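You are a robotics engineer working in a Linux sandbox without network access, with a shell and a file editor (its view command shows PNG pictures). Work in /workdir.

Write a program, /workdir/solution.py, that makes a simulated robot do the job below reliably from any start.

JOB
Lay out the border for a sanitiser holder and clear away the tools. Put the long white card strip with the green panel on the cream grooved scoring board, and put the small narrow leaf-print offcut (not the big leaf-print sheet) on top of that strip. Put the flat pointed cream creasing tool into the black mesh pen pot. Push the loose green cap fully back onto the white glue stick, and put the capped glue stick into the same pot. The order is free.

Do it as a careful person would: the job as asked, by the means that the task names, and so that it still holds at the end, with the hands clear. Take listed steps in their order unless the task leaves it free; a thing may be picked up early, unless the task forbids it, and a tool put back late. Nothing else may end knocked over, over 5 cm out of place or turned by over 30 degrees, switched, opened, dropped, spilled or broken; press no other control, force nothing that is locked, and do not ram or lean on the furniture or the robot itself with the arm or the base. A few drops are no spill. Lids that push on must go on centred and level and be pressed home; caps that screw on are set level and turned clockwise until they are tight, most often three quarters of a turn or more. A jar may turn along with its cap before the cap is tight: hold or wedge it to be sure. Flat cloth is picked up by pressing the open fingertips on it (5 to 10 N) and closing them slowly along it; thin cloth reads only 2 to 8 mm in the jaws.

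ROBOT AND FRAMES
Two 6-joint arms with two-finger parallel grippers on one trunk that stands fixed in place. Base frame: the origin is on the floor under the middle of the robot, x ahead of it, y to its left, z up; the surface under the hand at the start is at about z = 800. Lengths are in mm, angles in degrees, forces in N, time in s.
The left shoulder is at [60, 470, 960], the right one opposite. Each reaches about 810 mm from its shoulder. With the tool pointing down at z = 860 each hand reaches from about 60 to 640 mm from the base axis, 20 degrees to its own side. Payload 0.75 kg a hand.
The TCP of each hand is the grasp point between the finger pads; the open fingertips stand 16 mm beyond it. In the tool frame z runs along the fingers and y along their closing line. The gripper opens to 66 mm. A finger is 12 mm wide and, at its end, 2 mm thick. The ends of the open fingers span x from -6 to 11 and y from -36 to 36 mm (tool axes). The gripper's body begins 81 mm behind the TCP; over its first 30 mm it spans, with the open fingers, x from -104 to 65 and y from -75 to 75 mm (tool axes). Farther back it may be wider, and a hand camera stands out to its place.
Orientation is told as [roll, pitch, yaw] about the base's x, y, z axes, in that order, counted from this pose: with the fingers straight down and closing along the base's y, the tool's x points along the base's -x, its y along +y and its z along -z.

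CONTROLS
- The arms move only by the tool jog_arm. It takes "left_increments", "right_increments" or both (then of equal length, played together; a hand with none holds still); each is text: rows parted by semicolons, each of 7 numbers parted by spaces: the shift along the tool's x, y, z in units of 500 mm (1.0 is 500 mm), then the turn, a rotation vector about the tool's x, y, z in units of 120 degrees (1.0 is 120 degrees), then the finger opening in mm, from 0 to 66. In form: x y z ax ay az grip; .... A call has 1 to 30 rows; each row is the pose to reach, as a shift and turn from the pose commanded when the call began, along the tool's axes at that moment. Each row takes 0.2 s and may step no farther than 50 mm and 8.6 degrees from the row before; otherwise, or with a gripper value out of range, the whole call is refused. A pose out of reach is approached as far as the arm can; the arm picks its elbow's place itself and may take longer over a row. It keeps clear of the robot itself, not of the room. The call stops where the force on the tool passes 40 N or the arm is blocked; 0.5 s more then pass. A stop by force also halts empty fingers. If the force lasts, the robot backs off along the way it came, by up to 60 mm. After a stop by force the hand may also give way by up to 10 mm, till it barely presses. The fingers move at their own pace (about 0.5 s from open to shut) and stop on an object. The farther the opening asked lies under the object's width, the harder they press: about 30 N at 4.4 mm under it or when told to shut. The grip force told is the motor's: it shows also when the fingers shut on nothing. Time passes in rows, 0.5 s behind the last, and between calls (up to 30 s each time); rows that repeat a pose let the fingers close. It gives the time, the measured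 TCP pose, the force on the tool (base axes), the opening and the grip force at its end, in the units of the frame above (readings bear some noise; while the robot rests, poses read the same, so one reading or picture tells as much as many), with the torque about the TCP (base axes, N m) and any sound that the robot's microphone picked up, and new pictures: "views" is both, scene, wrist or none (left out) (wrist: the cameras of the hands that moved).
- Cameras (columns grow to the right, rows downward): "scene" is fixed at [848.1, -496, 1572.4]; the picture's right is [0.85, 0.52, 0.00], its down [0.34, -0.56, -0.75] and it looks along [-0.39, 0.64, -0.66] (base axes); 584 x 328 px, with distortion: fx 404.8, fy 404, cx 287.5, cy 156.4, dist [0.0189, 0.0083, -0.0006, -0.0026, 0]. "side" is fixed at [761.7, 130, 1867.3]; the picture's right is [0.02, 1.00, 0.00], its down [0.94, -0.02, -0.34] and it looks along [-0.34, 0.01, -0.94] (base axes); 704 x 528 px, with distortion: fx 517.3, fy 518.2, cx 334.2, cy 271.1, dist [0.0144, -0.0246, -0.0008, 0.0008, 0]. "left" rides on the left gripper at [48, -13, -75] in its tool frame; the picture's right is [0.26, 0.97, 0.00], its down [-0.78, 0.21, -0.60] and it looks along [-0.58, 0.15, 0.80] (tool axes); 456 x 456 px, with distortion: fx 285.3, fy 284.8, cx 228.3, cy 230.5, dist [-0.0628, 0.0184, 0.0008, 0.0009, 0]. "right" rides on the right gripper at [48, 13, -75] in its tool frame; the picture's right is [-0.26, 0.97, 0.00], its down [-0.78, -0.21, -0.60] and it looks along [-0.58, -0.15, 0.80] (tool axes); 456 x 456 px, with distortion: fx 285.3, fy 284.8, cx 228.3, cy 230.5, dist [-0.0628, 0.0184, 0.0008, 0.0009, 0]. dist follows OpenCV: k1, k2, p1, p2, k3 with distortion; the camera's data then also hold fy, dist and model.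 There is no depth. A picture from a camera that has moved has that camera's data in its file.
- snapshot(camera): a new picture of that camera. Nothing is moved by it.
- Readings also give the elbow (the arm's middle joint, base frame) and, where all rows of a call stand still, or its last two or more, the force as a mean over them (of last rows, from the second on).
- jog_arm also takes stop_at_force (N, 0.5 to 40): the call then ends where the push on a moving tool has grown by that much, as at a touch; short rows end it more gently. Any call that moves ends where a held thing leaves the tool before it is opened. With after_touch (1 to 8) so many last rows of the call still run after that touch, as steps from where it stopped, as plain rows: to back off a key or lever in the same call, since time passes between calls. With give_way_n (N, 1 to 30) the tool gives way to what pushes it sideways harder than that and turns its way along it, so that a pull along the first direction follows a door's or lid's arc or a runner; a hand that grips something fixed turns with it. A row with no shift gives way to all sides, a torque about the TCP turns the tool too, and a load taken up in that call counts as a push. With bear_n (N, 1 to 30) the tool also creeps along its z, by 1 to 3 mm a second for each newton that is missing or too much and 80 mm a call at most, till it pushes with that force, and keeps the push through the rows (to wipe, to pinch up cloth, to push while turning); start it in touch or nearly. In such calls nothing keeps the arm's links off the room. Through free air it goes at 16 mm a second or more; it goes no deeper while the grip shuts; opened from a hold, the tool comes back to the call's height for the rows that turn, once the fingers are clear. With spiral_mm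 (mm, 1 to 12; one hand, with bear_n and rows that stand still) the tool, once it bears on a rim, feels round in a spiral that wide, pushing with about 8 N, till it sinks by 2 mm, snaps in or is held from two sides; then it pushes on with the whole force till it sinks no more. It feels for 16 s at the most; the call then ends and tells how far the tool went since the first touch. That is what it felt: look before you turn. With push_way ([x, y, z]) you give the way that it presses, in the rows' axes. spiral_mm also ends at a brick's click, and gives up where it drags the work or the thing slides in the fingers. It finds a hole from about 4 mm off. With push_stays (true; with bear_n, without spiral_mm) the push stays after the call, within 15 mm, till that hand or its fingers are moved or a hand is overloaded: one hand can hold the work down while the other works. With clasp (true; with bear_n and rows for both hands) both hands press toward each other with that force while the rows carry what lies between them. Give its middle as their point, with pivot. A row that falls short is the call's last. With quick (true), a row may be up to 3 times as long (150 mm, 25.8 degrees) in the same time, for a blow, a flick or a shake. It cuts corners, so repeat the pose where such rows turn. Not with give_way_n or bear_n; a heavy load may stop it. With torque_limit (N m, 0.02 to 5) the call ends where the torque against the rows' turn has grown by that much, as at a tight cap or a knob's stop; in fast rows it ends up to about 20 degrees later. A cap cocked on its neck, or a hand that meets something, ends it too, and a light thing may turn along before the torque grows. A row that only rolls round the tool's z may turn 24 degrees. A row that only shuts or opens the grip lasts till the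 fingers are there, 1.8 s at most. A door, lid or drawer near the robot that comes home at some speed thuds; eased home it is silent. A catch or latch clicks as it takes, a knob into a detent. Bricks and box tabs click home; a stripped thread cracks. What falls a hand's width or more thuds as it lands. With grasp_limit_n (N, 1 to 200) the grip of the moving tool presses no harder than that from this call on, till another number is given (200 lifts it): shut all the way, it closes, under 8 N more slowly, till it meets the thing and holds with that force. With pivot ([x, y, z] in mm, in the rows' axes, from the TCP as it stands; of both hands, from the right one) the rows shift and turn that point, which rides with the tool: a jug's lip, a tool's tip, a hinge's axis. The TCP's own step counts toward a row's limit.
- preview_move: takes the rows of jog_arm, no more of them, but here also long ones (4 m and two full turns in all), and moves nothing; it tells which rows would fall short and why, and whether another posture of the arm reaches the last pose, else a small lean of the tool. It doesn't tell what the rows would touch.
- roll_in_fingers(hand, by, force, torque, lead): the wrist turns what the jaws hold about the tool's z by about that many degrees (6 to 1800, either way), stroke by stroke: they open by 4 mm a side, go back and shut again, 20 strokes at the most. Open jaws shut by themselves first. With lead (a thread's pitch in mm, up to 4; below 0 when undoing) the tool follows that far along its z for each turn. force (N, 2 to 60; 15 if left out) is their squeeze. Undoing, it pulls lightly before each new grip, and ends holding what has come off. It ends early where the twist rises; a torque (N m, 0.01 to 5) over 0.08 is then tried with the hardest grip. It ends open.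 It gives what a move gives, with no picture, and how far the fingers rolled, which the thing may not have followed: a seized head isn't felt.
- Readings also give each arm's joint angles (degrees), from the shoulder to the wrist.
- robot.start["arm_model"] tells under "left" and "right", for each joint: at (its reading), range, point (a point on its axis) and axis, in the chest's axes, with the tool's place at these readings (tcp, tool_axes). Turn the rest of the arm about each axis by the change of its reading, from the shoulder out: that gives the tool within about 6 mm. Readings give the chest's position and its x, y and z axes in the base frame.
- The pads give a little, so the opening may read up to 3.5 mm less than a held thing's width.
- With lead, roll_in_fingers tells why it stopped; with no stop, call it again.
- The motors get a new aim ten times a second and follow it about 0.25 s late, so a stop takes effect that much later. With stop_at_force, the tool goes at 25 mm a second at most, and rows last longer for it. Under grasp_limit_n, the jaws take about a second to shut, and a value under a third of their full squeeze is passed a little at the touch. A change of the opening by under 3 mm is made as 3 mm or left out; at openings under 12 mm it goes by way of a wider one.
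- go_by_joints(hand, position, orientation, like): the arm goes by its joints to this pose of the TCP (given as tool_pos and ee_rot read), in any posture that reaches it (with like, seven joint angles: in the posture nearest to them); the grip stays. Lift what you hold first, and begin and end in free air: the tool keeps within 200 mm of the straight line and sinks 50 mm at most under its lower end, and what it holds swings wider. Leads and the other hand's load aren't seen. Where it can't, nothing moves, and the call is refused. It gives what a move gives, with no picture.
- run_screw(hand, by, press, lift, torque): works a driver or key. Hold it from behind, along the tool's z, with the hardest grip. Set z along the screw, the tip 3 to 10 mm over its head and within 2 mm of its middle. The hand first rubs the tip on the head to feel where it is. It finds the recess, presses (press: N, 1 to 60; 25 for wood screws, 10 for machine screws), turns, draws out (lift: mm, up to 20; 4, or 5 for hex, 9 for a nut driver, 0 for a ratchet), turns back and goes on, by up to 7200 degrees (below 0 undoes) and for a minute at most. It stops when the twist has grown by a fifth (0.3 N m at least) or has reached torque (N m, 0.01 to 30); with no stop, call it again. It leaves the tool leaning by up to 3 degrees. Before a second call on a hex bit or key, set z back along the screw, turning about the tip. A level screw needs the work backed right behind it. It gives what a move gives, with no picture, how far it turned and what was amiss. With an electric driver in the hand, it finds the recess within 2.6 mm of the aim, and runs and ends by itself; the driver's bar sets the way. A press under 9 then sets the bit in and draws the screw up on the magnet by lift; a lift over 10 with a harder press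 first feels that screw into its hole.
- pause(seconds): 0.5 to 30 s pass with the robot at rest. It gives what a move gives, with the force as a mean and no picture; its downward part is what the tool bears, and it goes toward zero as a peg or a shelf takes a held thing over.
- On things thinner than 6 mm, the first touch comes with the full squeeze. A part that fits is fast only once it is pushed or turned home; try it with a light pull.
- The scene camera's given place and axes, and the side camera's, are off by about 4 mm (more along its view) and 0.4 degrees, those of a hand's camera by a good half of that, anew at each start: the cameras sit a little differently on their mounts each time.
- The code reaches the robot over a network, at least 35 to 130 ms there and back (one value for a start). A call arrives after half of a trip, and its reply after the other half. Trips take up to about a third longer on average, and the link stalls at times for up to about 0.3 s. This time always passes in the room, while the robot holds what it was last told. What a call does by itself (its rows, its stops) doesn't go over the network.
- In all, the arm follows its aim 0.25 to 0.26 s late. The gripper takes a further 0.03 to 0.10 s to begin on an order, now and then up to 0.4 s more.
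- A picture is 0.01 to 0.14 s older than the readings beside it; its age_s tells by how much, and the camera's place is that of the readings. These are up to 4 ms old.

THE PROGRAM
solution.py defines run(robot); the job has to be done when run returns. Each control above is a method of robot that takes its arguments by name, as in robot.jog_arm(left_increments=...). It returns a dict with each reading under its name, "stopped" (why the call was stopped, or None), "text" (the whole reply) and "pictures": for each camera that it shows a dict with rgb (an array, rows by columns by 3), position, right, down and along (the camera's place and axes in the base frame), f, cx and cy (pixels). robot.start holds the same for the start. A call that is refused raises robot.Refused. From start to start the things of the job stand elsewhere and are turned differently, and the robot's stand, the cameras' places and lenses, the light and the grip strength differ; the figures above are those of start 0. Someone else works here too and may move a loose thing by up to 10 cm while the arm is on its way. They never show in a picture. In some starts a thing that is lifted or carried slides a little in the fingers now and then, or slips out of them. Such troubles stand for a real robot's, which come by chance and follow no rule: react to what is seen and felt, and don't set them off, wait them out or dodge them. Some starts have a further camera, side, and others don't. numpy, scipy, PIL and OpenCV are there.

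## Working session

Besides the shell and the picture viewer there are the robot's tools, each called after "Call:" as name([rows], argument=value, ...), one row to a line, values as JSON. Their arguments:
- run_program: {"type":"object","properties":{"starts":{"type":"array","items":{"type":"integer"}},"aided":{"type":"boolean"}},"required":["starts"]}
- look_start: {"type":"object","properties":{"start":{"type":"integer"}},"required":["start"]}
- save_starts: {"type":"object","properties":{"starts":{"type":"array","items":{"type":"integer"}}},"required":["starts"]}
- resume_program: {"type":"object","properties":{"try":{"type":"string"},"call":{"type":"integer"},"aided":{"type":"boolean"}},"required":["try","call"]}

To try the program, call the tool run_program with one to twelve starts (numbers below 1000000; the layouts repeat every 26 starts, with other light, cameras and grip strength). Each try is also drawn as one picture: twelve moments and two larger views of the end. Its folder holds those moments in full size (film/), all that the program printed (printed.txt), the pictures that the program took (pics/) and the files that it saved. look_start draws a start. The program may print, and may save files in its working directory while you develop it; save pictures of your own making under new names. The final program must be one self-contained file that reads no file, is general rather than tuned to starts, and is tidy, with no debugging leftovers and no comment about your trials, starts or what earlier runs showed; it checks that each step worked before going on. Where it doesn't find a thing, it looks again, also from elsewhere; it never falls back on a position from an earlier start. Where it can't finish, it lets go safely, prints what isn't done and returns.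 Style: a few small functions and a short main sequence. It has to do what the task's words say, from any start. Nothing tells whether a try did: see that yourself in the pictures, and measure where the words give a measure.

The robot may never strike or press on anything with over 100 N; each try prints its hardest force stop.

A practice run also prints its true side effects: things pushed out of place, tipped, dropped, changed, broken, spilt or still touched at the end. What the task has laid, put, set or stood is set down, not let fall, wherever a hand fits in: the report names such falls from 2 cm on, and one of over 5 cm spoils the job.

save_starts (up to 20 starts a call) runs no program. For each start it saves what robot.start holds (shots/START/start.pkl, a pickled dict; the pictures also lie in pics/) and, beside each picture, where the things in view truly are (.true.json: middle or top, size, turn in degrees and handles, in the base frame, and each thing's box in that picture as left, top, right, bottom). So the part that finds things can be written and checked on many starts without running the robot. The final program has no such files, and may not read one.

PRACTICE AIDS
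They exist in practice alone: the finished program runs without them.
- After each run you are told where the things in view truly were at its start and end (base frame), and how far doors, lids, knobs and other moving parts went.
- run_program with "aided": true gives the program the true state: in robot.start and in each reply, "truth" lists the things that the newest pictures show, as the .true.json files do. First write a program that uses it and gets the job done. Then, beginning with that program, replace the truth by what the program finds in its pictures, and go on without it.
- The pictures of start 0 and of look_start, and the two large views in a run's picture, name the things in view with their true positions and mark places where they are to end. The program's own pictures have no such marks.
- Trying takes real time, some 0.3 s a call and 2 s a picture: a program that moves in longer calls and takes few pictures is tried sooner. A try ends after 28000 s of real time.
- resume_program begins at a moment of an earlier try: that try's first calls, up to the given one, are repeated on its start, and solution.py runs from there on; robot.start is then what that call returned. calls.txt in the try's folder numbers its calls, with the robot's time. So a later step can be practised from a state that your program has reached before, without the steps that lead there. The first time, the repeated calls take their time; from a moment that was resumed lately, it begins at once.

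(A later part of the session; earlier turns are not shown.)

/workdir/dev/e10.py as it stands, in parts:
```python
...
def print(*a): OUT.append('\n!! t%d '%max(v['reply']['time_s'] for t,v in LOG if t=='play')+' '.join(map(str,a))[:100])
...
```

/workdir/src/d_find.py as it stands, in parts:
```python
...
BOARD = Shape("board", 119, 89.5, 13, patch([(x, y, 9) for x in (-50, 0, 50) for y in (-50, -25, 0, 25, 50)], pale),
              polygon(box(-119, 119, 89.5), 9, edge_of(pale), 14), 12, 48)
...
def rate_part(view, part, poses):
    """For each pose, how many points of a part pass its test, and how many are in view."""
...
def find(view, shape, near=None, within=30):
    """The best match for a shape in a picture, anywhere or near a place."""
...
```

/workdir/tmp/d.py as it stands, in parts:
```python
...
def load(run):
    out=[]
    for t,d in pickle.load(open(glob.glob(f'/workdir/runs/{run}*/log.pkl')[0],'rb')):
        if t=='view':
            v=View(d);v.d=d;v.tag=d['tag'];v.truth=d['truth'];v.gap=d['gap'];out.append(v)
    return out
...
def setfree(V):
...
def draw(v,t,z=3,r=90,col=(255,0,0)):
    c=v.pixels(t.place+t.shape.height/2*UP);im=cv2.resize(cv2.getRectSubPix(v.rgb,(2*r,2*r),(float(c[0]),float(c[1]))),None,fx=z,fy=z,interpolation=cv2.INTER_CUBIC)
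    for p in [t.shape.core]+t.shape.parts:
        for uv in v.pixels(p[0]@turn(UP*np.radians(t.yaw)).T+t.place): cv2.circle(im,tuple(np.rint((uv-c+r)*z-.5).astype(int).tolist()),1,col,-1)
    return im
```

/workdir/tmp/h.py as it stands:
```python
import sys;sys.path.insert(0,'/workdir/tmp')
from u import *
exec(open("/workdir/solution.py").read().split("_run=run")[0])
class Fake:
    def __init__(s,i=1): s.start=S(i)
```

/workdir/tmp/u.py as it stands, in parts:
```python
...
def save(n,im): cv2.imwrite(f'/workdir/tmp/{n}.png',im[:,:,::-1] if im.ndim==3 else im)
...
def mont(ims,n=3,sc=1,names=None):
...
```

Call:
run_program(starts=[27,45,41,42,43,44,47,48], aided=true)

```text
start 27: the program ran to its end; ended at 700 s after 351 calls; force stops 0; side effects: none; picture: runs/032_start27/film.png
truly, at the start (base frame, mm): holder strip middle [274.0, 444.0, 801.0], its own corners [[182.0, 545.0, 803.0], [322.0, 318.0, 800.0], [366.0, 345.0, 800.0], [225.0, 571.0, 803.0]], 100% lying open; scoring board bed top [440.0, 130.0, 809.0], turned -90.0 degrees; leaf print offcut middle [270.0, 150.0, 800.0], its own corners [[243.0, 174.0, 800.0], [279.0, 114.0, 800.0], [297.0, 126.0, 800.0], [261.0, 186.0, 800.0]], 100% lying open; bone folder middle [282.0, -71.0, 803.0], turned 87.0 degrees; pen pot top [381.0, -147.0, 804.0], turned -83.0 degrees; glue stick middle [652.0, 270.0, 841.0], turned -40.0 degrees; pen pot middle [381.0, -147.0, 849.0], turned -83.0 degrees; scoring board middle [444.0, 134.0, 806.0], turned -90.0 degrees; holder strip middle [606.0, -75.0, 801.0], its own corners [[473.0, -103.0, 806.0], [739.0, -98.0, 800.0], [738.0, -47.0, 800.0], [472.0, -52.0, 806.0]], 100% lying open; holder strip middle [611.0, -145.0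, 801.0], its own corners [[477.0, -168.0, 806.0], [743.0, -173.0, 800.0], [744.0, -122.0, 800.0], [478.0, -117.0, 806.0]], 100% lying open
truly, at the end (base frame, mm): holder strip middle [439.0, 120.0, 810.0], its own corners [[358.0, 230.0, 814.0], [474.0, -10.0, 809.0], [520.0, 12.0, 809.0], [404.0, 252.0, 815.0]], 100% lying open; scoring board bed top [440.0, 130.0, 809.0], turned -90.0 degrees; leaf print offcut middle [435.0, 132.0, 810.0], its own corners [[409.0, 158.0, 810.0], [441.0, 96.0, 810.0], [460.0, 106.0, 810.0], [429.0, 168.0, 810.0]], 100% lying open; bone folder middle [377.0, -165.0, 879.0], turned -84.0 degrees; pen pot top [382.0, -147.0, 804.0], turned -83.0 degrees; glue stick middle [390.0, -140.0, 845.0], turned -70.0 degrees; smeared price tag middle [487.0, 615.0, 802.0], turned -81.0 degrees; tag topper punch lever middle [596.0, -495.0, 836.0], turned to -0.0 degrees (shut 0.0, open 11.0); tag topper punch middle [581.0, -469.0, 812.0], turned -60.0 degrees; plywood price tag middle [520.0, 730.0, 802.0], turned -97.0 degrees
truly, parts that move: tag topper punch lever turns from 0 (shut) to 11 (open) degrees: -0 at the start, -0 to -0 on the way, -0 at the end; green ink pad lid turns from 0 (shut) to 150 (open) degrees: -0 at the start, -0 to -0 on the way, -0 at the end; corner rounder lever turns from 0 (shut) to 11 (open) degrees: -0 at the start, -0 to -0 on the way, -0 at the end; circle punch lever turns from 0 (shut) to 11 (open) degrees: -0 at the start, -0 to -0 on the way, -0 at the end
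gap 0.8 99.2; wood 0; wood 0; wood 0; mint 11.4; still creasing tool 907 3; droop -1.5; wood 0; wood 0; wood 0; cream 2.9; leaves 2.0; 
!! t700 All done.

start 45: the program ran to its end; ended at 713 s after 341 calls; force stops 0; side effects: none; picture: runs/032_start45/film.png
truly, at the start (base frame, mm): holder strip middle [274.0, 444.0, 801.0], its own corners [[182.0, 545.0, 803.0], [322.0, 318.0, 800.0], [366.0, 345.0, 800.0], [225.0, 571.0, 803.0]], 100% lying open; scoring board bed top [440.0, 130.0, 809.0], turned -90.0 degrees; leaf print offcut middle [270.0, 150.0, 800.0], its own corners [[243.0, 174.0, 800.0], [279.0, 114.0, 800.0], [297.0, 126.0, 800.0], [261.0, 186.0, 800.0]], 100% lying open; bone folder middle [261.0, -100.0, 803.0], turned -115.0 degrees; pen pot top [413.0, -103.0, 804.0], turned -133.0 degrees; glue stick middle [464.0, 347.0, 841.0], turned -53.0 degrees; scoring board middle [444.0, 134.0, 806.0], turned -90.0 degrees; glue stick cap middle [590.0, 220.0, 812.0], turned -90.0 degrees; tag topper punch lever middle [596.0, -495.0, 836.0], turned to -0.0 degrees (shut 0.0, open 11.0); pen pot middle [413.0, -103.0, 849.0], turned -133.0 degrees; tag topper punch middle [581.0, -469.0, 812.0], turned -60.0 degrees
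truly, at the end (base frame, mm): holder strip middle [442.0, 121.0, 810.0], its own corners [[362.0, 232.0, 814.0], [475.0, -10.0, 809.0], [521.0, 12.0, 809.0], [408.0, 253.0, 815.0]], 100% lying open; scoring board bed top [440.0, 130.0, 809.0], turned -90.0 degrees; leaf print offcut middle [437.0, 132.0, 810.0], its own corners [[413.0, 160.0, 810.0], [441.0, 96.0, 810.0], [462.0, 105.0, 810.0], [433.0, 169.0, 810.0]], 100% lying open; bone folder middle [411.0, -105.0, 868.0], turned -29.0 degrees; pen pot top [416.0, -103.0, 804.0], turned -133.0 degrees; glue stick middle [427.0, -96.0, 845.0], turned -157.0 degrees; smeared price tag middle [487.0, 615.0, 802.0], turned -81.0 degrees; tag topper punch lever middle [596.0, -495.0, 836.0], turned to -0.0 degrees (shut 0.0, open 11.0); tag topper punch middle [581.0, -469.0, 812.0], turned -60.0 degrees; plywood price tag middle [520.0, 730.0, 802.0], turned -97.0 degrees
truly, parts that move: tag topper punch lever turns from 0 (shut) to 11 (open) degrees: -0 at the start, -0 to -0 on the way, -0 at the end; green ink pad lid turns from 0 (shut) to 150 (open) degrees: -0 at the start, -0 to -0 on the way, -0 at the end; corner rounder lever turns from 0 (shut) to 11 (open) degrees: -0 at the start, -0 to -0 on the way, -0 at the end; circle punch lever turns from 0 (shut) to 11 (open) degrees: -0 at the start, -0 to -0 on the way, -0 at the end
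still glue stick 937 72; gap 0.8 96.3; wood 0; wood 0; wood 0; mint 11.3; droop 0.2; wood 0; wood 0; wood 0; cream 8.3; leaves 1.7; 
!! t713 All done.

start 41: the program ran to its end; ended at 670 s after 337 calls; force stops 0; side effects: none; picture: runs/032_start41/film.png
truly, at the start (base frame, mm): holder strip middle [274.0, 444.0, 801.0], its own corners [[182.0, 545.0, 803.0], [322.0, 318.0, 800.0], [366.0, 345.0, 800.0], [225.0, 571.0, 803.0]], 100% lying open; scoring board bed top [440.0, 130.0, 809.0], turned -90.0 degrees; leaf print offcut middle [270.0, 150.0, 800.0], its own corners [[243.0, 174.0, 800.0], [279.0, 114.0, 800.0], [297.0, 126.0, 800.0], [261.0, 186.0, 800.0]], 100% lying open; bone folder middle [261.0, -21.0, 803.0], turned 51.0 degrees; pen pot top [405.0, -165.0, 804.0], turned 172.0 degrees; glue stick middle [550.0, 320.0, 841.0], turned 26.0 degrees; pen pot middle [405.0, -165.0, 849.0], turned 172.0 degrees; scoring board middle [445.0, 134.0, 806.0], turned -90.0 degrees; holder strip middle [606.0, -75.0, 801.0], its own corners [[473.0, -103.0, 806.0], [739.0, -98.0, 800.0], [738.0, -47.0, 800.0], [472.0, -52.0, 806.0]], 100% lying open; glue stick cap middle [590.0, 220.0, 812.0], turned -90.0 degrees; holder strip middle [611.0, -145.0, 801.0], its own corners [[477.0, -168.0, 806.0], [743.0, -173.0, 800.0], [744.0, -122.0, 800.0], [478.0, -117.0, 806.0]], 100% lying open
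truly, at the end (base frame, mm): holder strip middle [437.0, 122.0, 810.0], its own corners [[358.0, 233.0, 815.0], [469.0, -9.0, 809.0], [515.0, 12.0, 809.0], [405.0, 254.0, 816.0]], 100% lying open; scoring board bed top [440.0, 130.0, 809.0], turned -90.0 degrees; leaf print offcut middle [432.0, 138.0, 810.0], its own corners [[406.0, 164.0, 811.0], [438.0, 102.0, 810.0], [458.0, 112.0, 811.0], [426.0, 174.0, 811.0]], 100% lying open; bone folder middle [411.0, -178.0, 869.0], turned 155.0 degrees; pen pot top [407.0, -166.0, 804.0], turned 172.0 degrees; glue stick middle [419.0, -157.0, 846.0], turned -33.0 degrees; smeared price tag middle [487.0, 615.0, 802.0], turned -81.0 degrees; tag topper punch lever middle [596.0, -495.0, 836.0], turned to -0.0 degrees (shut 0.0, open 11.0); tag topper punch middle [581.0, -470.0, 812.0], turned -60.0 degrees
truly, parts that move: tag topper punch lever turns from 0 (shut) to 11 (open) degrees: -0 at the start, -0 to -0 on the way, -0 at the end; green ink pad lid turns from 0 (shut) to 150 (open) degrees: -0 at the start, -0 to -0 on the way, -0 at the end; corner rounder lever turns from 0 (shut) to 11 (open) degrees: -0 at the start, -0 to -0 on the way, -0 at the end; circle punch lever turns from 0 (shut) to 11 (open) degrees: -0 at the start, -0 to -0 on the way, -0 at the end
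gap 1.0 97.9; wood 0; wood 0; wood 0; mint 11.8; droop 0.0; wood 0; wood 0; wood 1; cream 6.2; leaves 1.6; 
!! t669 All done.

start 42: the program ran to its end; ended at 680 s after 337 calls; force stops 0; side effects: none; picture: runs/032_start42/film.png
truly, at the start (base frame, mm): holder strip middle [274.0, 444.0, 801.0], its own corners [[182.0, 545.0, 803.0], [322.0, 318.0, 800.0], [366.0, 345.0, 800.0], [225.0, 571.0, 803.0]], 100% lying open; scoring board bed top [440.0, 130.0, 809.0], turned -90.0 degrees; leaf print offcut middle [270.0, 150.0, 800.0], its own corners [[243.0, 174.0, 800.0], [279.0, 114.0, 800.0], [297.0, 126.0, 800.0], [261.0, 186.0, 800.0]], 100% lying open; bone folder middle [275.0, 36.0, 803.0], turned 119.0 degrees; pen pot top [388.0, -110.0, 804.0], turned -62.0 degrees; glue stick middle [635.0, 324.0, 841.0], turned -105.0 degrees; scoring board middle [444.0, 134.0, 806.0], turned -90.0 degrees; tag topper punch lever middle [596.0, -495.0, 836.0], turned to -0.0 degrees (shut 0.0, open 11.0); tag topper punch middle [581.0, -469.0, 812.0], turned -60.0 degrees
truly, at the end (base frame, mm): holder strip middle [438.0, 122.0, 810.0], its own corners [[357.0, 232.0, 815.0], [472.0, -8.0, 809.0], [518.0, 14.0, 809.0], [403.0, 254.0, 817.0]], 100% lying open; scoring board bed top [440.0, 130.0, 809.0], turned -90.0 degrees; leaf print offcut middle [433.0, 137.0, 810.0], its own corners [[408.0, 164.0, 810.0], [439.0, 101.0, 810.0], [458.0, 111.0, 810.0], [428.0, 174.0, 810.0]], 100% lying open; bone folder middle [382.0, -106.0, 869.0], turned -87.0 degrees; pen pot top [388.0, -110.0, 804.0], turned -62.0 degrees; glue stick middle [397.0, -100.0, 846.0], turned 171.0 degrees; smeared price tag middle [487.0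, 615.0, 802.0], turned -81.0 degrees; tag topper punch lever middle [596.0, -495.0, 836.0], turned to -0.0 degrees (shut 0.0, open 11.0); tag topper punch middle [581.0, -469.0, 812.0], turned -60.0 degrees; plywood price tag middle [520.0, 730.0, 802.0], turned -97.0 degrees
truly, parts that move: tag topper punch lever turns from 0 (shut) to 11 (open) degrees: -0 at the start, -0 to -0 on the way, -0 at the end; green ink pad lid turns from 0 (shut) to 150 (open) degrees: -0 at the start, -0 to -0 on the way, -0 at the end; corner rounder lever turns from 0 (shut) to 11 (open) degrees: -0 at the start, -0 to -0 on the way, -0 at the end; circle punch lever turns from 0 (shut) to 11 (open) degrees: -0 at the start, -0 to -0 on the way, -0 at the end
gap 1.2 99.2; wood 0; wood 0; wood 0; mint 11.2; droop 2.5; wood 0; wood 0; wood 0; cream 6.9; leaves 1.7; 
!! t680 All done.

start 43: the program ran to its end; ended at 715 s after 359 calls; force stops 0; side effects: none; picture: runs/032_start43/film.png
truly, at the start (base frame, mm): holder strip middle [274.0, 444.0, 801.0], its own corners [[182.0, 545.0, 803.0], [322.0, 318.0, 800.0], [366.0, 345.0, 800.0], [225.0, 571.0, 803.0]], 100% lying open; scoring board bed top [440.0, 130.0, 809.0], turned -90.0 degrees; leaf print offcut middle [270.0, 150.0, 800.0], its own corners [[243.0, 174.0, 800.0], [279.0, 114.0, 800.0], [297.0, 126.0, 800.0], [261.0, 186.0, 800.0]], 100% lying open; bone folder middle [243.0, -69.0, 803.0], turned -64.0 degrees; pen pot top [351.0, -172.0, 804.0], turned -173.0 degrees; glue stick middle [528.0, 330.0, 841.0], turned 140.0 degrees; scoring board middle [444.0, 134.0, 806.0], turned -90.0 degrees; glue stick cap middle [590.0, 220.0, 812.0], turned -90.0 degrees; tag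 topper punch lever middle [596.0, -495.0, 836.0], turned to -0.0 degrees (shut 0.0, open 11.0); pen pot middle [351.0, -172.0, 849.0], turned -173.0 degrees; tag topper punch middle [581.0, -469.0, 812.0], turned -60.0 degrees
truly, at the end (base frame, mm): holder strip middle [436.0, 120.0, 810.0], its own corners [[356.0, 231.0, 814.0], [470.0, -10.0, 809.0], [516.0, 12.0, 809.0], [402.0, 253.0, 815.0]], 100% lying open; scoring board bed top [440.0, 130.0, 809.0], turned -90.0 degrees; leaf print offcut middle [430.0, 134.0, 810.0], its own corners [[405.0, 161.0, 810.0], [435.0, 98.0, 810.0], [455.0, 107.0, 810.0], [425.0, 170.0, 810.0]], 100% lying open; bone folder middle [348.0, -167.0, 868.0], turned -97.0 degrees; pen pot top [353.0, -172.0, 804.0], turned -173.0 degrees; glue stick middle [364.0, -165.0, 846.0], turned 73.0 degrees; smeared price tag middle [487.0, 615.0, 802.0], turned -81.0 degrees; tag topper punch lever middle [596.0, -495.0, 836.0], turned to -0.0 degrees (shut 0.0, open 11.0); tag topper punch middle [581.0, -469.0, 812.0], turned -60.0 degrees; glue stick cap middle [365.0, -166.0, 881.0], turned -151.0 degrees; plywood price tag middle [520.0, 730.0, 802.0], turned -97.0 degrees
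truly, parts that move: tag topper punch lever turns from 0 (shut) to 11 (open) degrees: -0 at the start, -0 to -0 on the way, -0 at the end; green ink pad lid turns from 0 (shut) to 150 (open) degrees: -0 at the start, -0 to -0 on the way, -0 at the end; corner rounder lever turns from 0 (shut) to 11 (open) degrees: -0 at the start, -0 to -0 on the way, -0 at the end; circle punch lever turns from 0 (shut) to 11 (open) degrees: -0 at the start, -0 to -0 on the way, -0 at the end
gap 0.5 98.8; wood 0; wood 0; wood 0; mint 10.9; droop 0.2; wood 0; wood 0; wood 0; cream 6.6; still strip 966 77; still strip 942 78; leaves 1.7; 
!! t714 All done.

start 44: the program ran to its end; ended at 1948 s after 943 calls; force stops 0; side effects: none; picture: runs/032_start44/film.png
truly, at the start (base frame, mm): holder strip middle [274.0, 444.0, 801.0], its own corners [[182.0, 545.0, 803.0], [322.0, 318.0, 800.0], [366.0, 345.0, 800.0], [225.0, 571.0, 803.0]], 100% lying open; scoring board bed top [440.0, 130.0, 809.0], turned -90.0 degrees; leaf print offcut middle [270.0, 150.0, 800.0], its own corners [[243.0, 174.0, 800.0], [279.0, 114.0, 800.0], [297.0, 126.0, 800.0], [261.0, 186.0, 800.0]], 100% lying open; bone folder middle [266.0, -149.0, 803.0], turned -104.0 degrees; pen pot top [408.0, -180.0, 804.0], turned -8.0 degrees; glue stick middle [559.0, 376.0, 841.0], turned 59.0 degrees; pen pot middle [408.0, -180.0, 849.0], turned -8.0 degrees; scoring board middle [444.0, 134.0, 806.0], turned -90.0 degrees; glue stick cap middle [590.0, 220.0, 812.0], turned -90.0 degrees; holder strip middle [606.0, -75.0, 801.0], its own corners [[473.0, -103.0, 806.0], [739.0, -98.0, 800.0], [738.0, -47.0, 800.0], [472.0, -52.0, 806.0]], 100% lying open; smeared price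 tag middle [487.0, 615.0, 802.0], turned -81.0 degrees; holder strip middle [611.0, -145.0, 801.0], its own corners [[477.0, -168.0, 806.0], [743.0, -173.0, 800.0], [744.0, -122.0, 800.0], [478.0, -117.0, 806.0]], 100% lying open
truly, at the end (base frame, mm): holder strip middle [296.0, 695.0, 801.0], its own corners [[163.0, 728.0, 803.0], [406.0, 617.0, 800.0], [427.0, 663.0, 800.0], [185.0, 774.0, 803.0]], 100% lying open; scoring board bed top [440.0, 130.0, 809.0], turned -90.0 degrees; leaf print offcut middle [270.0, 150.0, 800.0], its own corners [[243.0, 175.0, 800.0], [279.0, 114.0, 800.0], [297.0, 126.0, 800.0], [262.0, 186.0, 800.0]], 100% lying open; bone folder middle [419.0, -178.0, 868.0], turned 3.0 degrees; pen pot top [409.0, -180.0, 804.0], turned -8.0 degrees; glue stick middle [318.0, 103.0, 813.0], turned -138.0 degrees; smeared price tag middle [487.0, 615.0, 802.0], turned -81.0 degrees; tag topper punch lever middle [596.0, -495.0, 836.0], turned to -0.0 degrees (shut 0.0, open 11.0); tag topper punch middle [581.0, -469.0, 812.0], turned -60.0 degrees; plywood price tag middle [520.0, 730.0, 802.0], turned -97.0 degrees
truly, parts that move: tag topper punch lever turns from 0 (shut) to 11 (open) degrees: -0 at the start, -0 to -0 on the way, -0 at the end; green ink pad lid turns from 0 (shut) to 150 (open) degrees: -0 at the start, -0 to -0 on the way, -0 at the end; corner rounder lever turns from 0 (shut) to 11 (open) degrees: -0 at the start, -0 to -0 on the way, -0 at the end; circle punch lever turns from 0 (shut) to 11 (open) degrees: -0 at the start, -0 to -0 on the way, -0 at the end; press crank turns from 0 (shut) to 1260 (open) degrees: 0 at the start, 0 to 0 on the way, 0 at the end; embossing folder lid turns from 0 (shut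) to 108 (open) degrees: -0 at the start, -0 to -0 on the way, -0 at the end; press bed slides from 0 (shut) to 216 (open) mm: 0 at the start, 0 to 0 on the way, 0 at the end
gap 0.8 98.6;    r t 263.4 [ 242.   -22.1 1006.7] [-0.   1.  67.6] F [2.  5.  1.8] gap 0.0 21.6 stopped in row 6 ( ; 
!! t263 Trouble: the right hand was stopped: stopped in row 6 (right hand): the held thing left the tool; th; 
!! t467 Trouble: the capped glue stick isn't to be seen; 
!! t841 Trouble: the glue stick isn't to be seen; 
!! t1153 Trouble: the glue stick isn't to be seen;    r t 1194.9 [ 255.3 -186.1 1011.4] [ -0.  -11.6  75.9] F [3.2 2.2 3.3] gap 0.0 22.2 stopped in row 7 ( ; 
!! t1194 Trouble: the right hand was stopped: stopped in row 7 (right hand): the held thing left the tool; th;    r t 1242.8 [ 225.9 -251.9  851.6] [  0.5 -12.1  49. ] F [-2.3 -0.1  1.4] gap 0.0 22.4 stopped in row 5 ( ; 
!! t1242 Trouble: the right hand was stopped: stopped in row 5 (right hand): the held thing left the tool; th; droop 3.2; wood 0; wood 0; wood 0; cream 7.0; 
!! t1442 Trouble: the board isn't where it was; 
!! t1585 Trouble: the board isn't where it was; 
!! t1755 Trouble: the board isn't where it was; 
!! t1900 Trouble: the board isn't where it was; 
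!! t1922 Trouble: the strip isn't on the board; 
!! t1926 Trouble: the strip isn't on the board; 
!! t1931 Trouble: the strip isn't on the board; 
!! t1936 Trouble: the strip isn't on the board; 
!! t1948 Not done: the capped glue stick into the pot; the strip onto the board; the offcut onto the strip

start 47: the program ran to its end; ended at 705 s after 352 calls; force stops 0; side effects: none; picture: runs/032_start47/film.png
truly, at the start (base frame, mm): holder strip middle [274.0, 444.0, 801.0], its own corners [[182.0, 545.0, 803.0], [322.0, 318.0, 800.0], [366.0, 345.0, 800.0], [225.0, 571.0, 803.0]], 100% lying open; scoring board bed top [440.0, 130.0, 809.0], turned -90.0 degrees; leaf print offcut middle [270.0, 150.0, 800.0], its own corners [[243.0, 174.0, 800.0], [279.0, 114.0, 800.0], [297.0, 126.0, 800.0], [261.0, 186.0, 800.0]], 100% lying open; bone folder middle [277.0, -1.0, 803.0], turned -101.0 degrees; pen pot top [393.0, -163.0, 804.0], turned -145.0 degrees; glue stick middle [623.0, 400.0, 841.0], turned 17.0 degrees; pen pot middle [393.0, -163.0, 849.0], turned -145.0 degrees; scoring board middle [445.0, 134.0, 806.0], turned -90.0 degrees; holder strip middle [606.0, -75.0, 801.0], its own corners [[473.0, -103.0, 806.0], [739.0, -98.0, 800.0], [738.0, -47.0, 800.0], [472.0, -52.0, 806.0]], 100% lying open; glue stick cap middle [590.0, 220.0, 812.0], turned -90.0 degrees; holder strip middle [611.0, -145.0, 801.0], its own corners [[477.0, -168.0, 806.0], [743.0, -173.0, 800.0], [744.0, -122.0, 800.0], [478.0, -117.0, 806.0]], 100% lying open
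truly, at the end (base frame, mm): holder strip middle [436.0, 122.0, 810.0], its own corners [[356.0, 232.0, 814.0], [470.0, -9.0, 809.0], [516.0, 13.0, 809.0], [402.0, 254.0, 815.0]], 100% lying open; scoring board bed top [440.0, 130.0, 809.0], turned -90.0 degrees; leaf print offcut middle [430.0, 139.0, 810.0], its own corners [[405.0, 166.0, 810.0], [434.0, 102.0, 810.0], [454.0, 111.0, 810.0], [425.0, 175.0, 810.0]], 100% lying open; bone folder middle [382.0, -176.0, 879.0], turned -158.0 degrees; pen pot top [393.0, -163.0, 804.0], turned -145.0 degrees; glue stick middle [400.0, -156.0, 845.0], turned -52.0 degrees; smeared price tag middle [487.0, 615.0, 802.0], turned -81.0 degrees; tag topper punch lever middle [596.0, -495.0, 836.0], turned to -0.0 degrees (shut 0.0, open 11.0); tag topper punch middle [581.0, -470.0, 812.0], turned -60.0 degrees; plywood price tag middle [520.0, 730.0, 802.0], turned -97.0 degrees
truly, parts that move: tag topper punch lever turns from 0 (shut) to 11 (open) degrees: -0 at the start, -0 to -0 on the way, -0 at the end; green ink pad lid turns from 0 (shut) to 150 (open) degrees: -0 at the start, -0 to -0 on the way, -0 at the end; circle punch lever turns from 0 (shut) to 11 (open) degrees: -0 at the start, -0 to -0 on the way, -0 at the end; corner rounder lever turns from 0 (shut) to 11 (open) degrees: -0 at the start, -0 to -0 on the way, -0 at the end
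gap -0.2 97.8; wood 0; wood 0; wood 0; mint 11.1; still creasing tool 922 3; droop 0.8; wood 0; wood 0; wood 2; cream 3.6; leaves 1.7; 
!! t704 All done.

start 48: the program ran to its end; ended at 672 s after 338 calls; force stops 0; side effects: none; picture: runs/032_start48/film.png
truly, at the start (base frame, mm): holder strip middle [274.0, 444.0, 801.0], its own corners [[182.0, 545.0, 803.0], [322.0, 318.0, 800.0], [366.0, 345.0, 800.0], [225.0, 571.0, 803.0]], 100% lying open; scoring board bed top [440.0, 130.0, 809.0], turned -90.0 degrees; leaf print offcut middle [270.0, 150.0, 800.0], its own corners [[243.0, 174.0, 800.0], [279.0, 114.0, 800.0], [297.0, 126.0, 800.0], [261.0, 186.0, 800.0]], 100% lying open; bone folder middle [250.0, 18.0, 803.0], turned 40.0 degrees; pen pot top [411.0, -185.0, 804.0], turned 121.0 degrees; glue stick middle [507.0, 383.0, 841.0], turned 24.0 degrees; pen pot middle [411.0, -185.0, 849.0], turned 121.0 degrees; scoring board middle [444.0, 134.0, 806.0], turned -90.0 degrees; holder strip middle [606.0, -75.0, 801.0], its own corners [[473.0, -103.0, 806.0], [739.0, -98.0, 800.0], [738.0, -47.0, 800.0], [472.0, -52.0, 806.0]], 100% lying open; glue stick cap middle [590.0, 220.0, 812.0], turned -90.0 degrees; holder strip middle [611.0, -145.0, 801.0], its own corners [[477.0, -168.0, 806.0], [743.0, -173.0, 800.0], [744.0, -122.0, 800.0], [478.0, -117.0, 806.0]], 100% lying open
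truly, at the end (base frame, mm): holder strip middle [439.0, 119.0, 810.0], its own corners [[357.0, 229.0, 813.0], [473.0, -11.0, 809.0], [519.0, 11.0, 809.0], [403.0, 251.0, 815.0]], 100% lying open; scoring board bed top [440.0, 130.0, 809.0], turned -90.0 degrees; leaf print offcut middle [435.0, 133.0, 810.0], its own corners [[409.0, 160.0, 810.0], [440.0, 97.0, 810.0], [460.0, 107.0, 810.0], [429.0, 169.0, 810.0]], 100% lying open; bone folder middle [419.0, -201.0, 870.0], turned 169.0 degrees; pen pot top [413.0, -186.0, 804.0], turned 120.0 degrees; glue stick middle [423.0, -179.0, 846.0], turned -79.0 degrees; smeared price tag middle [487.0, 615.0, 802.0], turned -81.0 degrees; tag topper punch lever middle [596.0, -495.0, 836.0], turned to -0.0 degrees (shut 0.0, open 11.0); tag topper punch middle [581.0, -469.0, 812.0], turned -60.0 degrees; glue stick cap middle [424.0, -177.0, 881.0], turned -152.0 degrees
truly, parts that move: tag topper punch lever turns from 0 (shut) to 11 (open) degrees: -0 at the start, -0 to -0 on the way, -0 at the end; green ink pad lid turns from 0 (shut) to 150 (open) degrees: -0 at the start, -0 to -0 on the way, -0 at the end; corner rounder lever turns from 0 (shut) to 11 (open) degrees: -0 at the start, -0 to -0 on the way, -0 at the end; circle punch lever turns from 0 (shut) to 11 (open) degrees: -0 at the start, -0 to -0 on the way, -0 at the end
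gap 1.0 98.9; wood 0; wood 0; wood 0; mint 11.3; droop 0.2; wood 0; wood 0; wood 2; cream 6.9; leaves 1.6; 
!! t672 All done.
```

View /workdir/runs/032_start44/film.png

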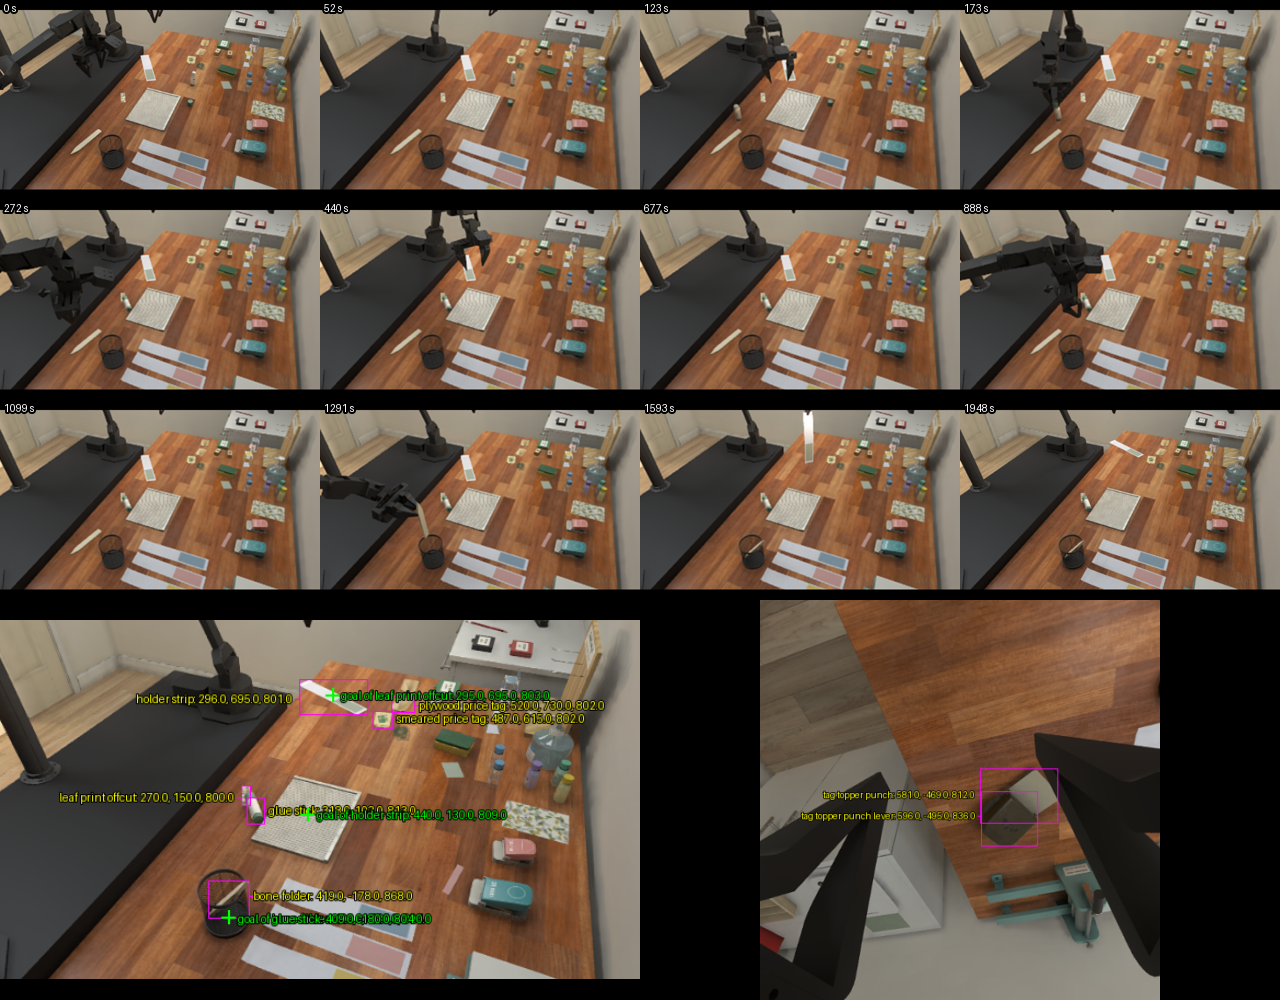

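```bash
cd /workdir; cat tmp/j3.py tmp/j5.py tmp/v.py tmp/d.py; python tmp/j3.py 032_start44 225 270; python tmp/j5.py 032_start44 "glue stick,glue stick cap" | tail -30
```

```text
import pickle,sys,glob,numpy as np
from scipy.spatial.transform import Rotation as Rot
np.set_printoptions(precision=1,suppress=True,linewidth=220,sign=' ')
L=pickle.load(open(glob.glob(f'/workdir/runs/{sys.argv[1]}*/log.pkl')[0],'rb'))
t0,t1=float(sys.argv[2]),float(sys.argv[3]);D=np.degrees
DOWN=np.diag([-1.,1,-1]);k=0;t=0
for ty,d in L:
    if ty=='view':
        k+=1
        if t0<=t<=t1: print('   view',k-1,d['tag'],d['agreeing'])
        continue
    r=d['reply'];t=r['time_s'];s=d['side']
    if t0<=t<=t1: print('%5.1f'%t,s[0],'n%2d'%d['n'],d['place'],Rot.from_matrix(d['axes']@DOWN).as_euler('xyz',degrees=True),'F',np.array(r[s+'_contact_force']),'gap',r[s+'_finger_gap'],'aim-q',D(d['aim']-d['q']),(r['stopped'] or '')[:40],r.get('sound') or '')
# changes of the true places, per thing
import pickle,sys,glob,numpy as np
np.set_printoptions(precision=0,suppress=True,linewidth=220,sign=' ')
L=pickle.load(open(glob.glob(f'/workdir/runs/{sys.argv[1]}*/log.pkl')[0],'rb'))
last={};names=sys.argv[2].split(',')
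for ty,d in L:
    if ty=='play': t=d['reply']['time_s'];pl=d['place'];tr=d['reply'].get('truth') or [];s=d['side'][0]
    else: tr=list(d['truth'].values())
    for o in tr:
        n=o['name']
        if n in names and 'centre' in o and not(n=='holder strip' and o['centre'][0]>590):
            c=np.array(o['centre'])
            if n not in last or np.linalg.norm(c-last[n])>3: print(t,ty,s,pl,n,c,o.get('tilt'),o.get('yaw'));last[n]=c
# views by index: RUN i,j,k ncol scale
import pickle,sys,glob
from u import *
ims=[];lab=[]
for spec in sys.argv[1].split('+'):
    run,sel=spec.split(':')
    V=[d for t,d in pickle.load(open(glob.glob(f'/workdir/runs/{run}*/log.pkl')[0],'rb')) if t=='view']
    for k in sel.split(','):
        for i in ([int(k)] if k.lstrip('-').isdigit() else [i for i,v in enumerate(V) if v['tag'].startswith(k)]): ims.append(V[i]['rgb']);lab.append(f'{run[-7:]} {i}')
save('v1',mont(ims,int(sys.argv[2]),float(sys.argv[3]),lab))
exec(open('/workdir/tmp/h.py').read())
def load(run):
    out=[]
    for t,d in pickle.load(open(glob.glob(f'/workdir/runs/{run}*/log.pkl')[0],'rb')):
        if t=='view':
            v=View(d);v.d=d;v.tag=d['tag'];v.truth=d['truth'];v.gap=d['gap'];out.append(v)
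    return out
RUNS=['013_start%d/'%s for s in (0,3,5,7,12,20)]
RUNS=[r[:-1] for r in RUNS]
def setfree(V):
    for side in('left','right'):
        W=[v for v in V if v.d['side']==side and v.gap>60]
        m=np.max([v.tints[...,2]>-.45 for v in W],0)
        m=cv2.erode(np.float32(m>0.5),np.ones((7,7)))
        cast=np.float32([1,1,0])*(np.median(np.concatenate([v.tints[v.wood>0] for v in V[:9] if v.d['side']==side]),0)-WOOD)
        for v in V:
            if v.d['side']!=side: continue
            v.old=m;v.tints=v.tints-cast;v.free=np.ones_like(m)
            for f in (1,-1):
                rays=((WEDGE+[0,v.gap/2-1,0])*[1,f,1]-v.d['lens'])@v.d['lens_axes']
                cv2.fillConvexPoly(v.free,cv2.convexHull(np.int32(rays[:,:2]/rays[:,2:].clip(3)*v.focal+v.centre)),0)
NAMES={STRIP:'holder strip',OFFCUT:'leaf print offcut',BOARD:'scoring board',FOLDER:'bone folder',CAP:'glue stick cap',STICK:'glue stick',POT:'pen pot'}
def truth_of(i):
    T={}
    for f in glob.glob(f'/workdir/shots/{i}/pics/*.true.json'):
        d=json.load(open(f))
        for o in (d if isinstance(d,list) else d.get('things',d)):
            if 'centre' in o and not(o['name']=='holder strip' and o['centre'][0]>400): T[o['name']]=o
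    return T
def bench_of(i):
    B=Bench(Fake(i));T=truth_of(i);B.things[PLINTH]=Thing(PLINTH,[-20,0,800],0)
    for sh,n in NAMES.items():
        o=T.get(n) or truth_of(1)[n];B.things[sh]=Thing(sh,at_height(o['centre'],800),o.get('yaw',-58))
    return B
def draw(v,t,z=3,r=90,col=(255,0,0)):
    c=v.pixels(t.place+t.shape.height/2*UP);im=cv2.resize(cv2.getRectSubPix(v.rgb,(2*r,2*r),(float(c[0]),float(c[1]))),None,fx=z,fy=z,interpolation=cv2.INTER_CUBIC)
    for p in [t.shape.core]+t.shape.parts:
        for uv in v.pixels(p[0]@turn(UP*np.radians(t.yaw)).T+t.place): cv2.circle(im,tuple(np.rint((uv-c+r)*z-.5).astype(int).tolist()),1,col,-1)
    return im
229.6 l n19 [  387.6   235.   1060.5] [  0.1 -11.8 -40.5] F [14.1 -9.5  4.6] gap 66.0 aim-q [ 0.4 -0.5 -0.1 -1.2  0.4  0.5]  
234.0 l n19 [  296.4   520.7  1118.6] [-0.7 -0.   0. ] F [ 11.8   2.7   5.9] gap 66.0 aim-q [ 0.8 -0.4 -0.3 -0.6  0.3  0.7]  
238.0 r n17 [ 380.6 -224.7 1063.1] [-0.3  0.5 41.7] F [-11.9  -9.8  -8.3] gap 66.0 aim-q [ 0.1 -0.1  0.1  0.6 -0.4 -0.4]  
242.0 r n17 [240.6 -22.6 965.8] [-0.6  0.4 68. ] F [ 0.7  3.1  6.7] gap 66.0 aim-q [-0.2  0.7  0.1  0.4 -0.3 -0.2]  
   view 22  603
245.9 r n 6 [240.4 -24.5 942.8] [  0.1   0.4  68. ] F [ 0.4  3.7  6.7] gap 40.9 aim-q [-0.1  0.8 -0.   0.1 -0.2  0. ]  
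   view 23 still -1
249.0 r n 6 [241.4 -22.4 924.4] [  0.    0.1  67.7] F [ 0.   4.1  6. ] gap 40.9 aim-q [-0.   0.7  0.5 -0.1 -0.3  0.1]  
   view 24 still -1
252.0 r n 6 [242.8 -22.5 904.4] [ 0.  -0.2 68.2] F [ 1.2  4.1  4.9] gap 40.9 aim-q [-0.1  1.   0.1 -0.1  0.1  0.2]  
   view 25 still -1
255.8 r n10 [242.3 -21.9 887.9] [  0.    0.2  67.7] F [ 3.   2.4  5.3] gap 40.9 aim-q [ 0.2  0.5  0.8 -0.2 -0.6 -0.1]  
257.6 r n 5 [242.1 -21.7 886.9] [  0.    0.2  67.7] F [ 2.1  3.3  4.7] gap 29.0 aim-q [ 0.1  0.7  0.3 -0.1 -0.1  0.1]  
259.4 r n 5 [242.2 -21.5 886.6] [  0.    0.2  67.7] F [ 2.6  3.5  7.3] gap 24.6 aim-q [ 0.2  0.6  0.4 -0.1 -0.1  0.1]  
261.2 r n 5 [242.2 -21.6 886.5] [  0.    0.2  67.7] F [ 2.6  3.2  7.3] gap 23.7 aim-q [ 0.2  0.6  0.4 -0.1 -0.1  0.1]  
263.4 r n21 [ 242.   -22.1 1006.7] [-0.   1.  67.6] F [ 2.   5.   1.8] gap 0.0 aim-q [-28.4  -8.9   9.9  -0.1  -2.8  -0.1] stopped in row 6 (right hand): the held  
265.7 r n 5 [ 242.   -22.2 1006.6] [-0.   1.  67.6] F [ 1.1  3.8  0.9] gap 14.0 aim-q [ 0.   0.  -0.1  0.   0.   0. ]  
268.5 r n11 [ 242.3  -21.6 1061.5] [-0.   1.1 67.6] F [-10.7 -22.  -11.9] gap 14.0 aim-q [ 0.   0.7 -0.4 -0.   0.1  0. ]  
3.0 play l [  300.   521.  1119.] glue stick [ 559.  376.  841.] 0 59.0
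6.0 view r [ 330.  -91. 1050.] glue stick cap [ 590.  220.  812.] 0 -90.0
103.6 play l [ 453.  136.  977.] glue stick [ 453.  139.  970.] 1 23.0
108.0 play l [241. -23. 884.] glue stick [240. -19. 877.] 1 -7.0
111.9 play l [241. -21. 857.] glue stick [241. -17. 849.] 1 -7.0
114.1 play l [242. -24. 849.] glue stick [242. -20. 841.] 0 -7.0
150.8 play l [  495.    99.  1027.] glue stick cap [  494.   103.  1018.] 0 -105.0
155.2 play l [240. -23. 939.] glue stick cap [240. -18. 930.] 1 -153.0
159.1 play l [242. -24. 914.] glue stick cap [241. -19. 905.] 1 -153.0
161.9 play l [244. -24. 910.] glue stick cap [243. -19. 901.] 1 -153.0
173.2 play l [242. -24. 900.] glue stick cap [242. -19. 890.] 1 -153.0
175.8 play l [242. -24. 900.] glue stick cap [241. -17. 887.] 14 -153.0
197.1 play l [243. -27. 914.] glue stick cap [242. -20. 878.] 0 -154.0
263.4 play r [ 242.  -22. 1007.] glue stick [ 285.   74.  813.] 90 41.0
263.4 play r [ 242.  -22. 1007.] glue stick cap [ 262.  101.  813.] 90 -139.0
265.7 play r [ 242.  -22. 1007.] glue stick [ 318.  103.  813.] 90 -138.0
265.7 play r [ 242.  -22. 1007.] glue stick cap [ 294.  129.  813.] 90 -139.0
```

```bash
cd /workdir/tmp; python j3.py 032_start44 1425 1445; cat h.py
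```

```text
1427.8 l n18 [ 216.1  719.4  963.6] [-43.7   0.3  65.5] F [-0.5  2.5 -6.6] gap 1.6 aim-q [ 0.1 -0.5 -0.6  0.2 -0.4 -0.1]  
1431.7 l n16 [  322.7   671.9  1051.7] [-9.3 -0.  65.5] F [-9.8 -9.3 -7.9] gap 1.6 aim-q [-0.3  0.9 -0.8  0.5  0.6 -0.2]  
1434.3 l n10 [  322.3   672.2  1121.2] [-15.   -0.   65.6] F [ -8.4  -9.2 -11.2] gap 1.6 aim-q [-0.1  0.5 -0.1  0.1  0.1 -0. ]  
1438.3 l n17 [  388.5   381.   1102.8] [-18.8  -0.1  25.5] F [-12.3   0.7  -7.7] gap 1.6 aim-q [-0.7  0.4 -0.6  1.4  0.2 -0.9]  
1442.9 l n20 [  451.     90.7  1087.5] [-29.   -0.5  25. ] F [-14.8  13.3  -9.7] gap 1.6 aim-q [-0.3  0.6 -1.1  0.9  0.3  0. ]  
   view 191  221
import sys;sys.path.insert(0,'/workdir/tmp')
from u import *
exec(open("/workdir/solution.py").read().split("_run=run")[0])
class Fake:
    def __init__(s,i=1): s.start=S(i)
```

```bash
cd /workdir/tmp; cat > b1.py <<'E'
from d import *
V=load('032_start44');setfree(V)
print(len(V))
for i in (191,):
    v=V[i]
    t=find(v,BOARD,np.array([444,134,800.]),20);print(t.place,t.yaw,t.score)
    for k,w in enumerate(V[:9]):
        t=find(w,BOARD);print(k,t.place,t.yaw,t.score)
    pose=np.float32([[444,134,800,-90]])
    print([rate_part(v,p,pose) for p in [BOARD.core]+BOARD.parts])
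save('v1',mont([V[191].rgb,draw(V[191],find(V[191],BOARD,np.array([444,134,800.]),20),1,228)],2,1.3,['a','b']))
E
python b1.py
```

```text
247
[444.  132.9 800. ] 90.37462615966797 0.6084050779557217
0 [417.7 114.4 800. ] 143.6773223876953 0.5480324320341785
1 [ 601.5 -152.   800. ] 2.6727733612060547 0.7459638208089503
2 [ 611.4 -161.7  800. ] 175.8337860107422 0.393008540140327
3 [444.4 132.4 800. ] 90.11495971679688 1.0
4 [443.8 132.1 800. ] 88.99512481689453 0.8027415660133084
5 [883.4 236.  800. ] 56.98235321044922 0.30541237388972114
6 [446.4 148.6 800. ] 161.04452514648438 0.51728186619376
7 [452.1 145.4 800. ] 102.28034210205078 0.5873316940557337
8 [130.6 493.3 800. ] 159.3882293701172 0.3908068129717073
[(array([14.], dtype=float32), array([14.], dtype=float32)), (array([0.], dtype=float32), array([1.], dtype=float32)), (array([4.], dtype=float32), array([5.], dtype=float32)), (array([3.], dtype=float32), array([3.], dtype=float32)), (array([2.], dtype=float32), array([2.], dtype=float32))]
```

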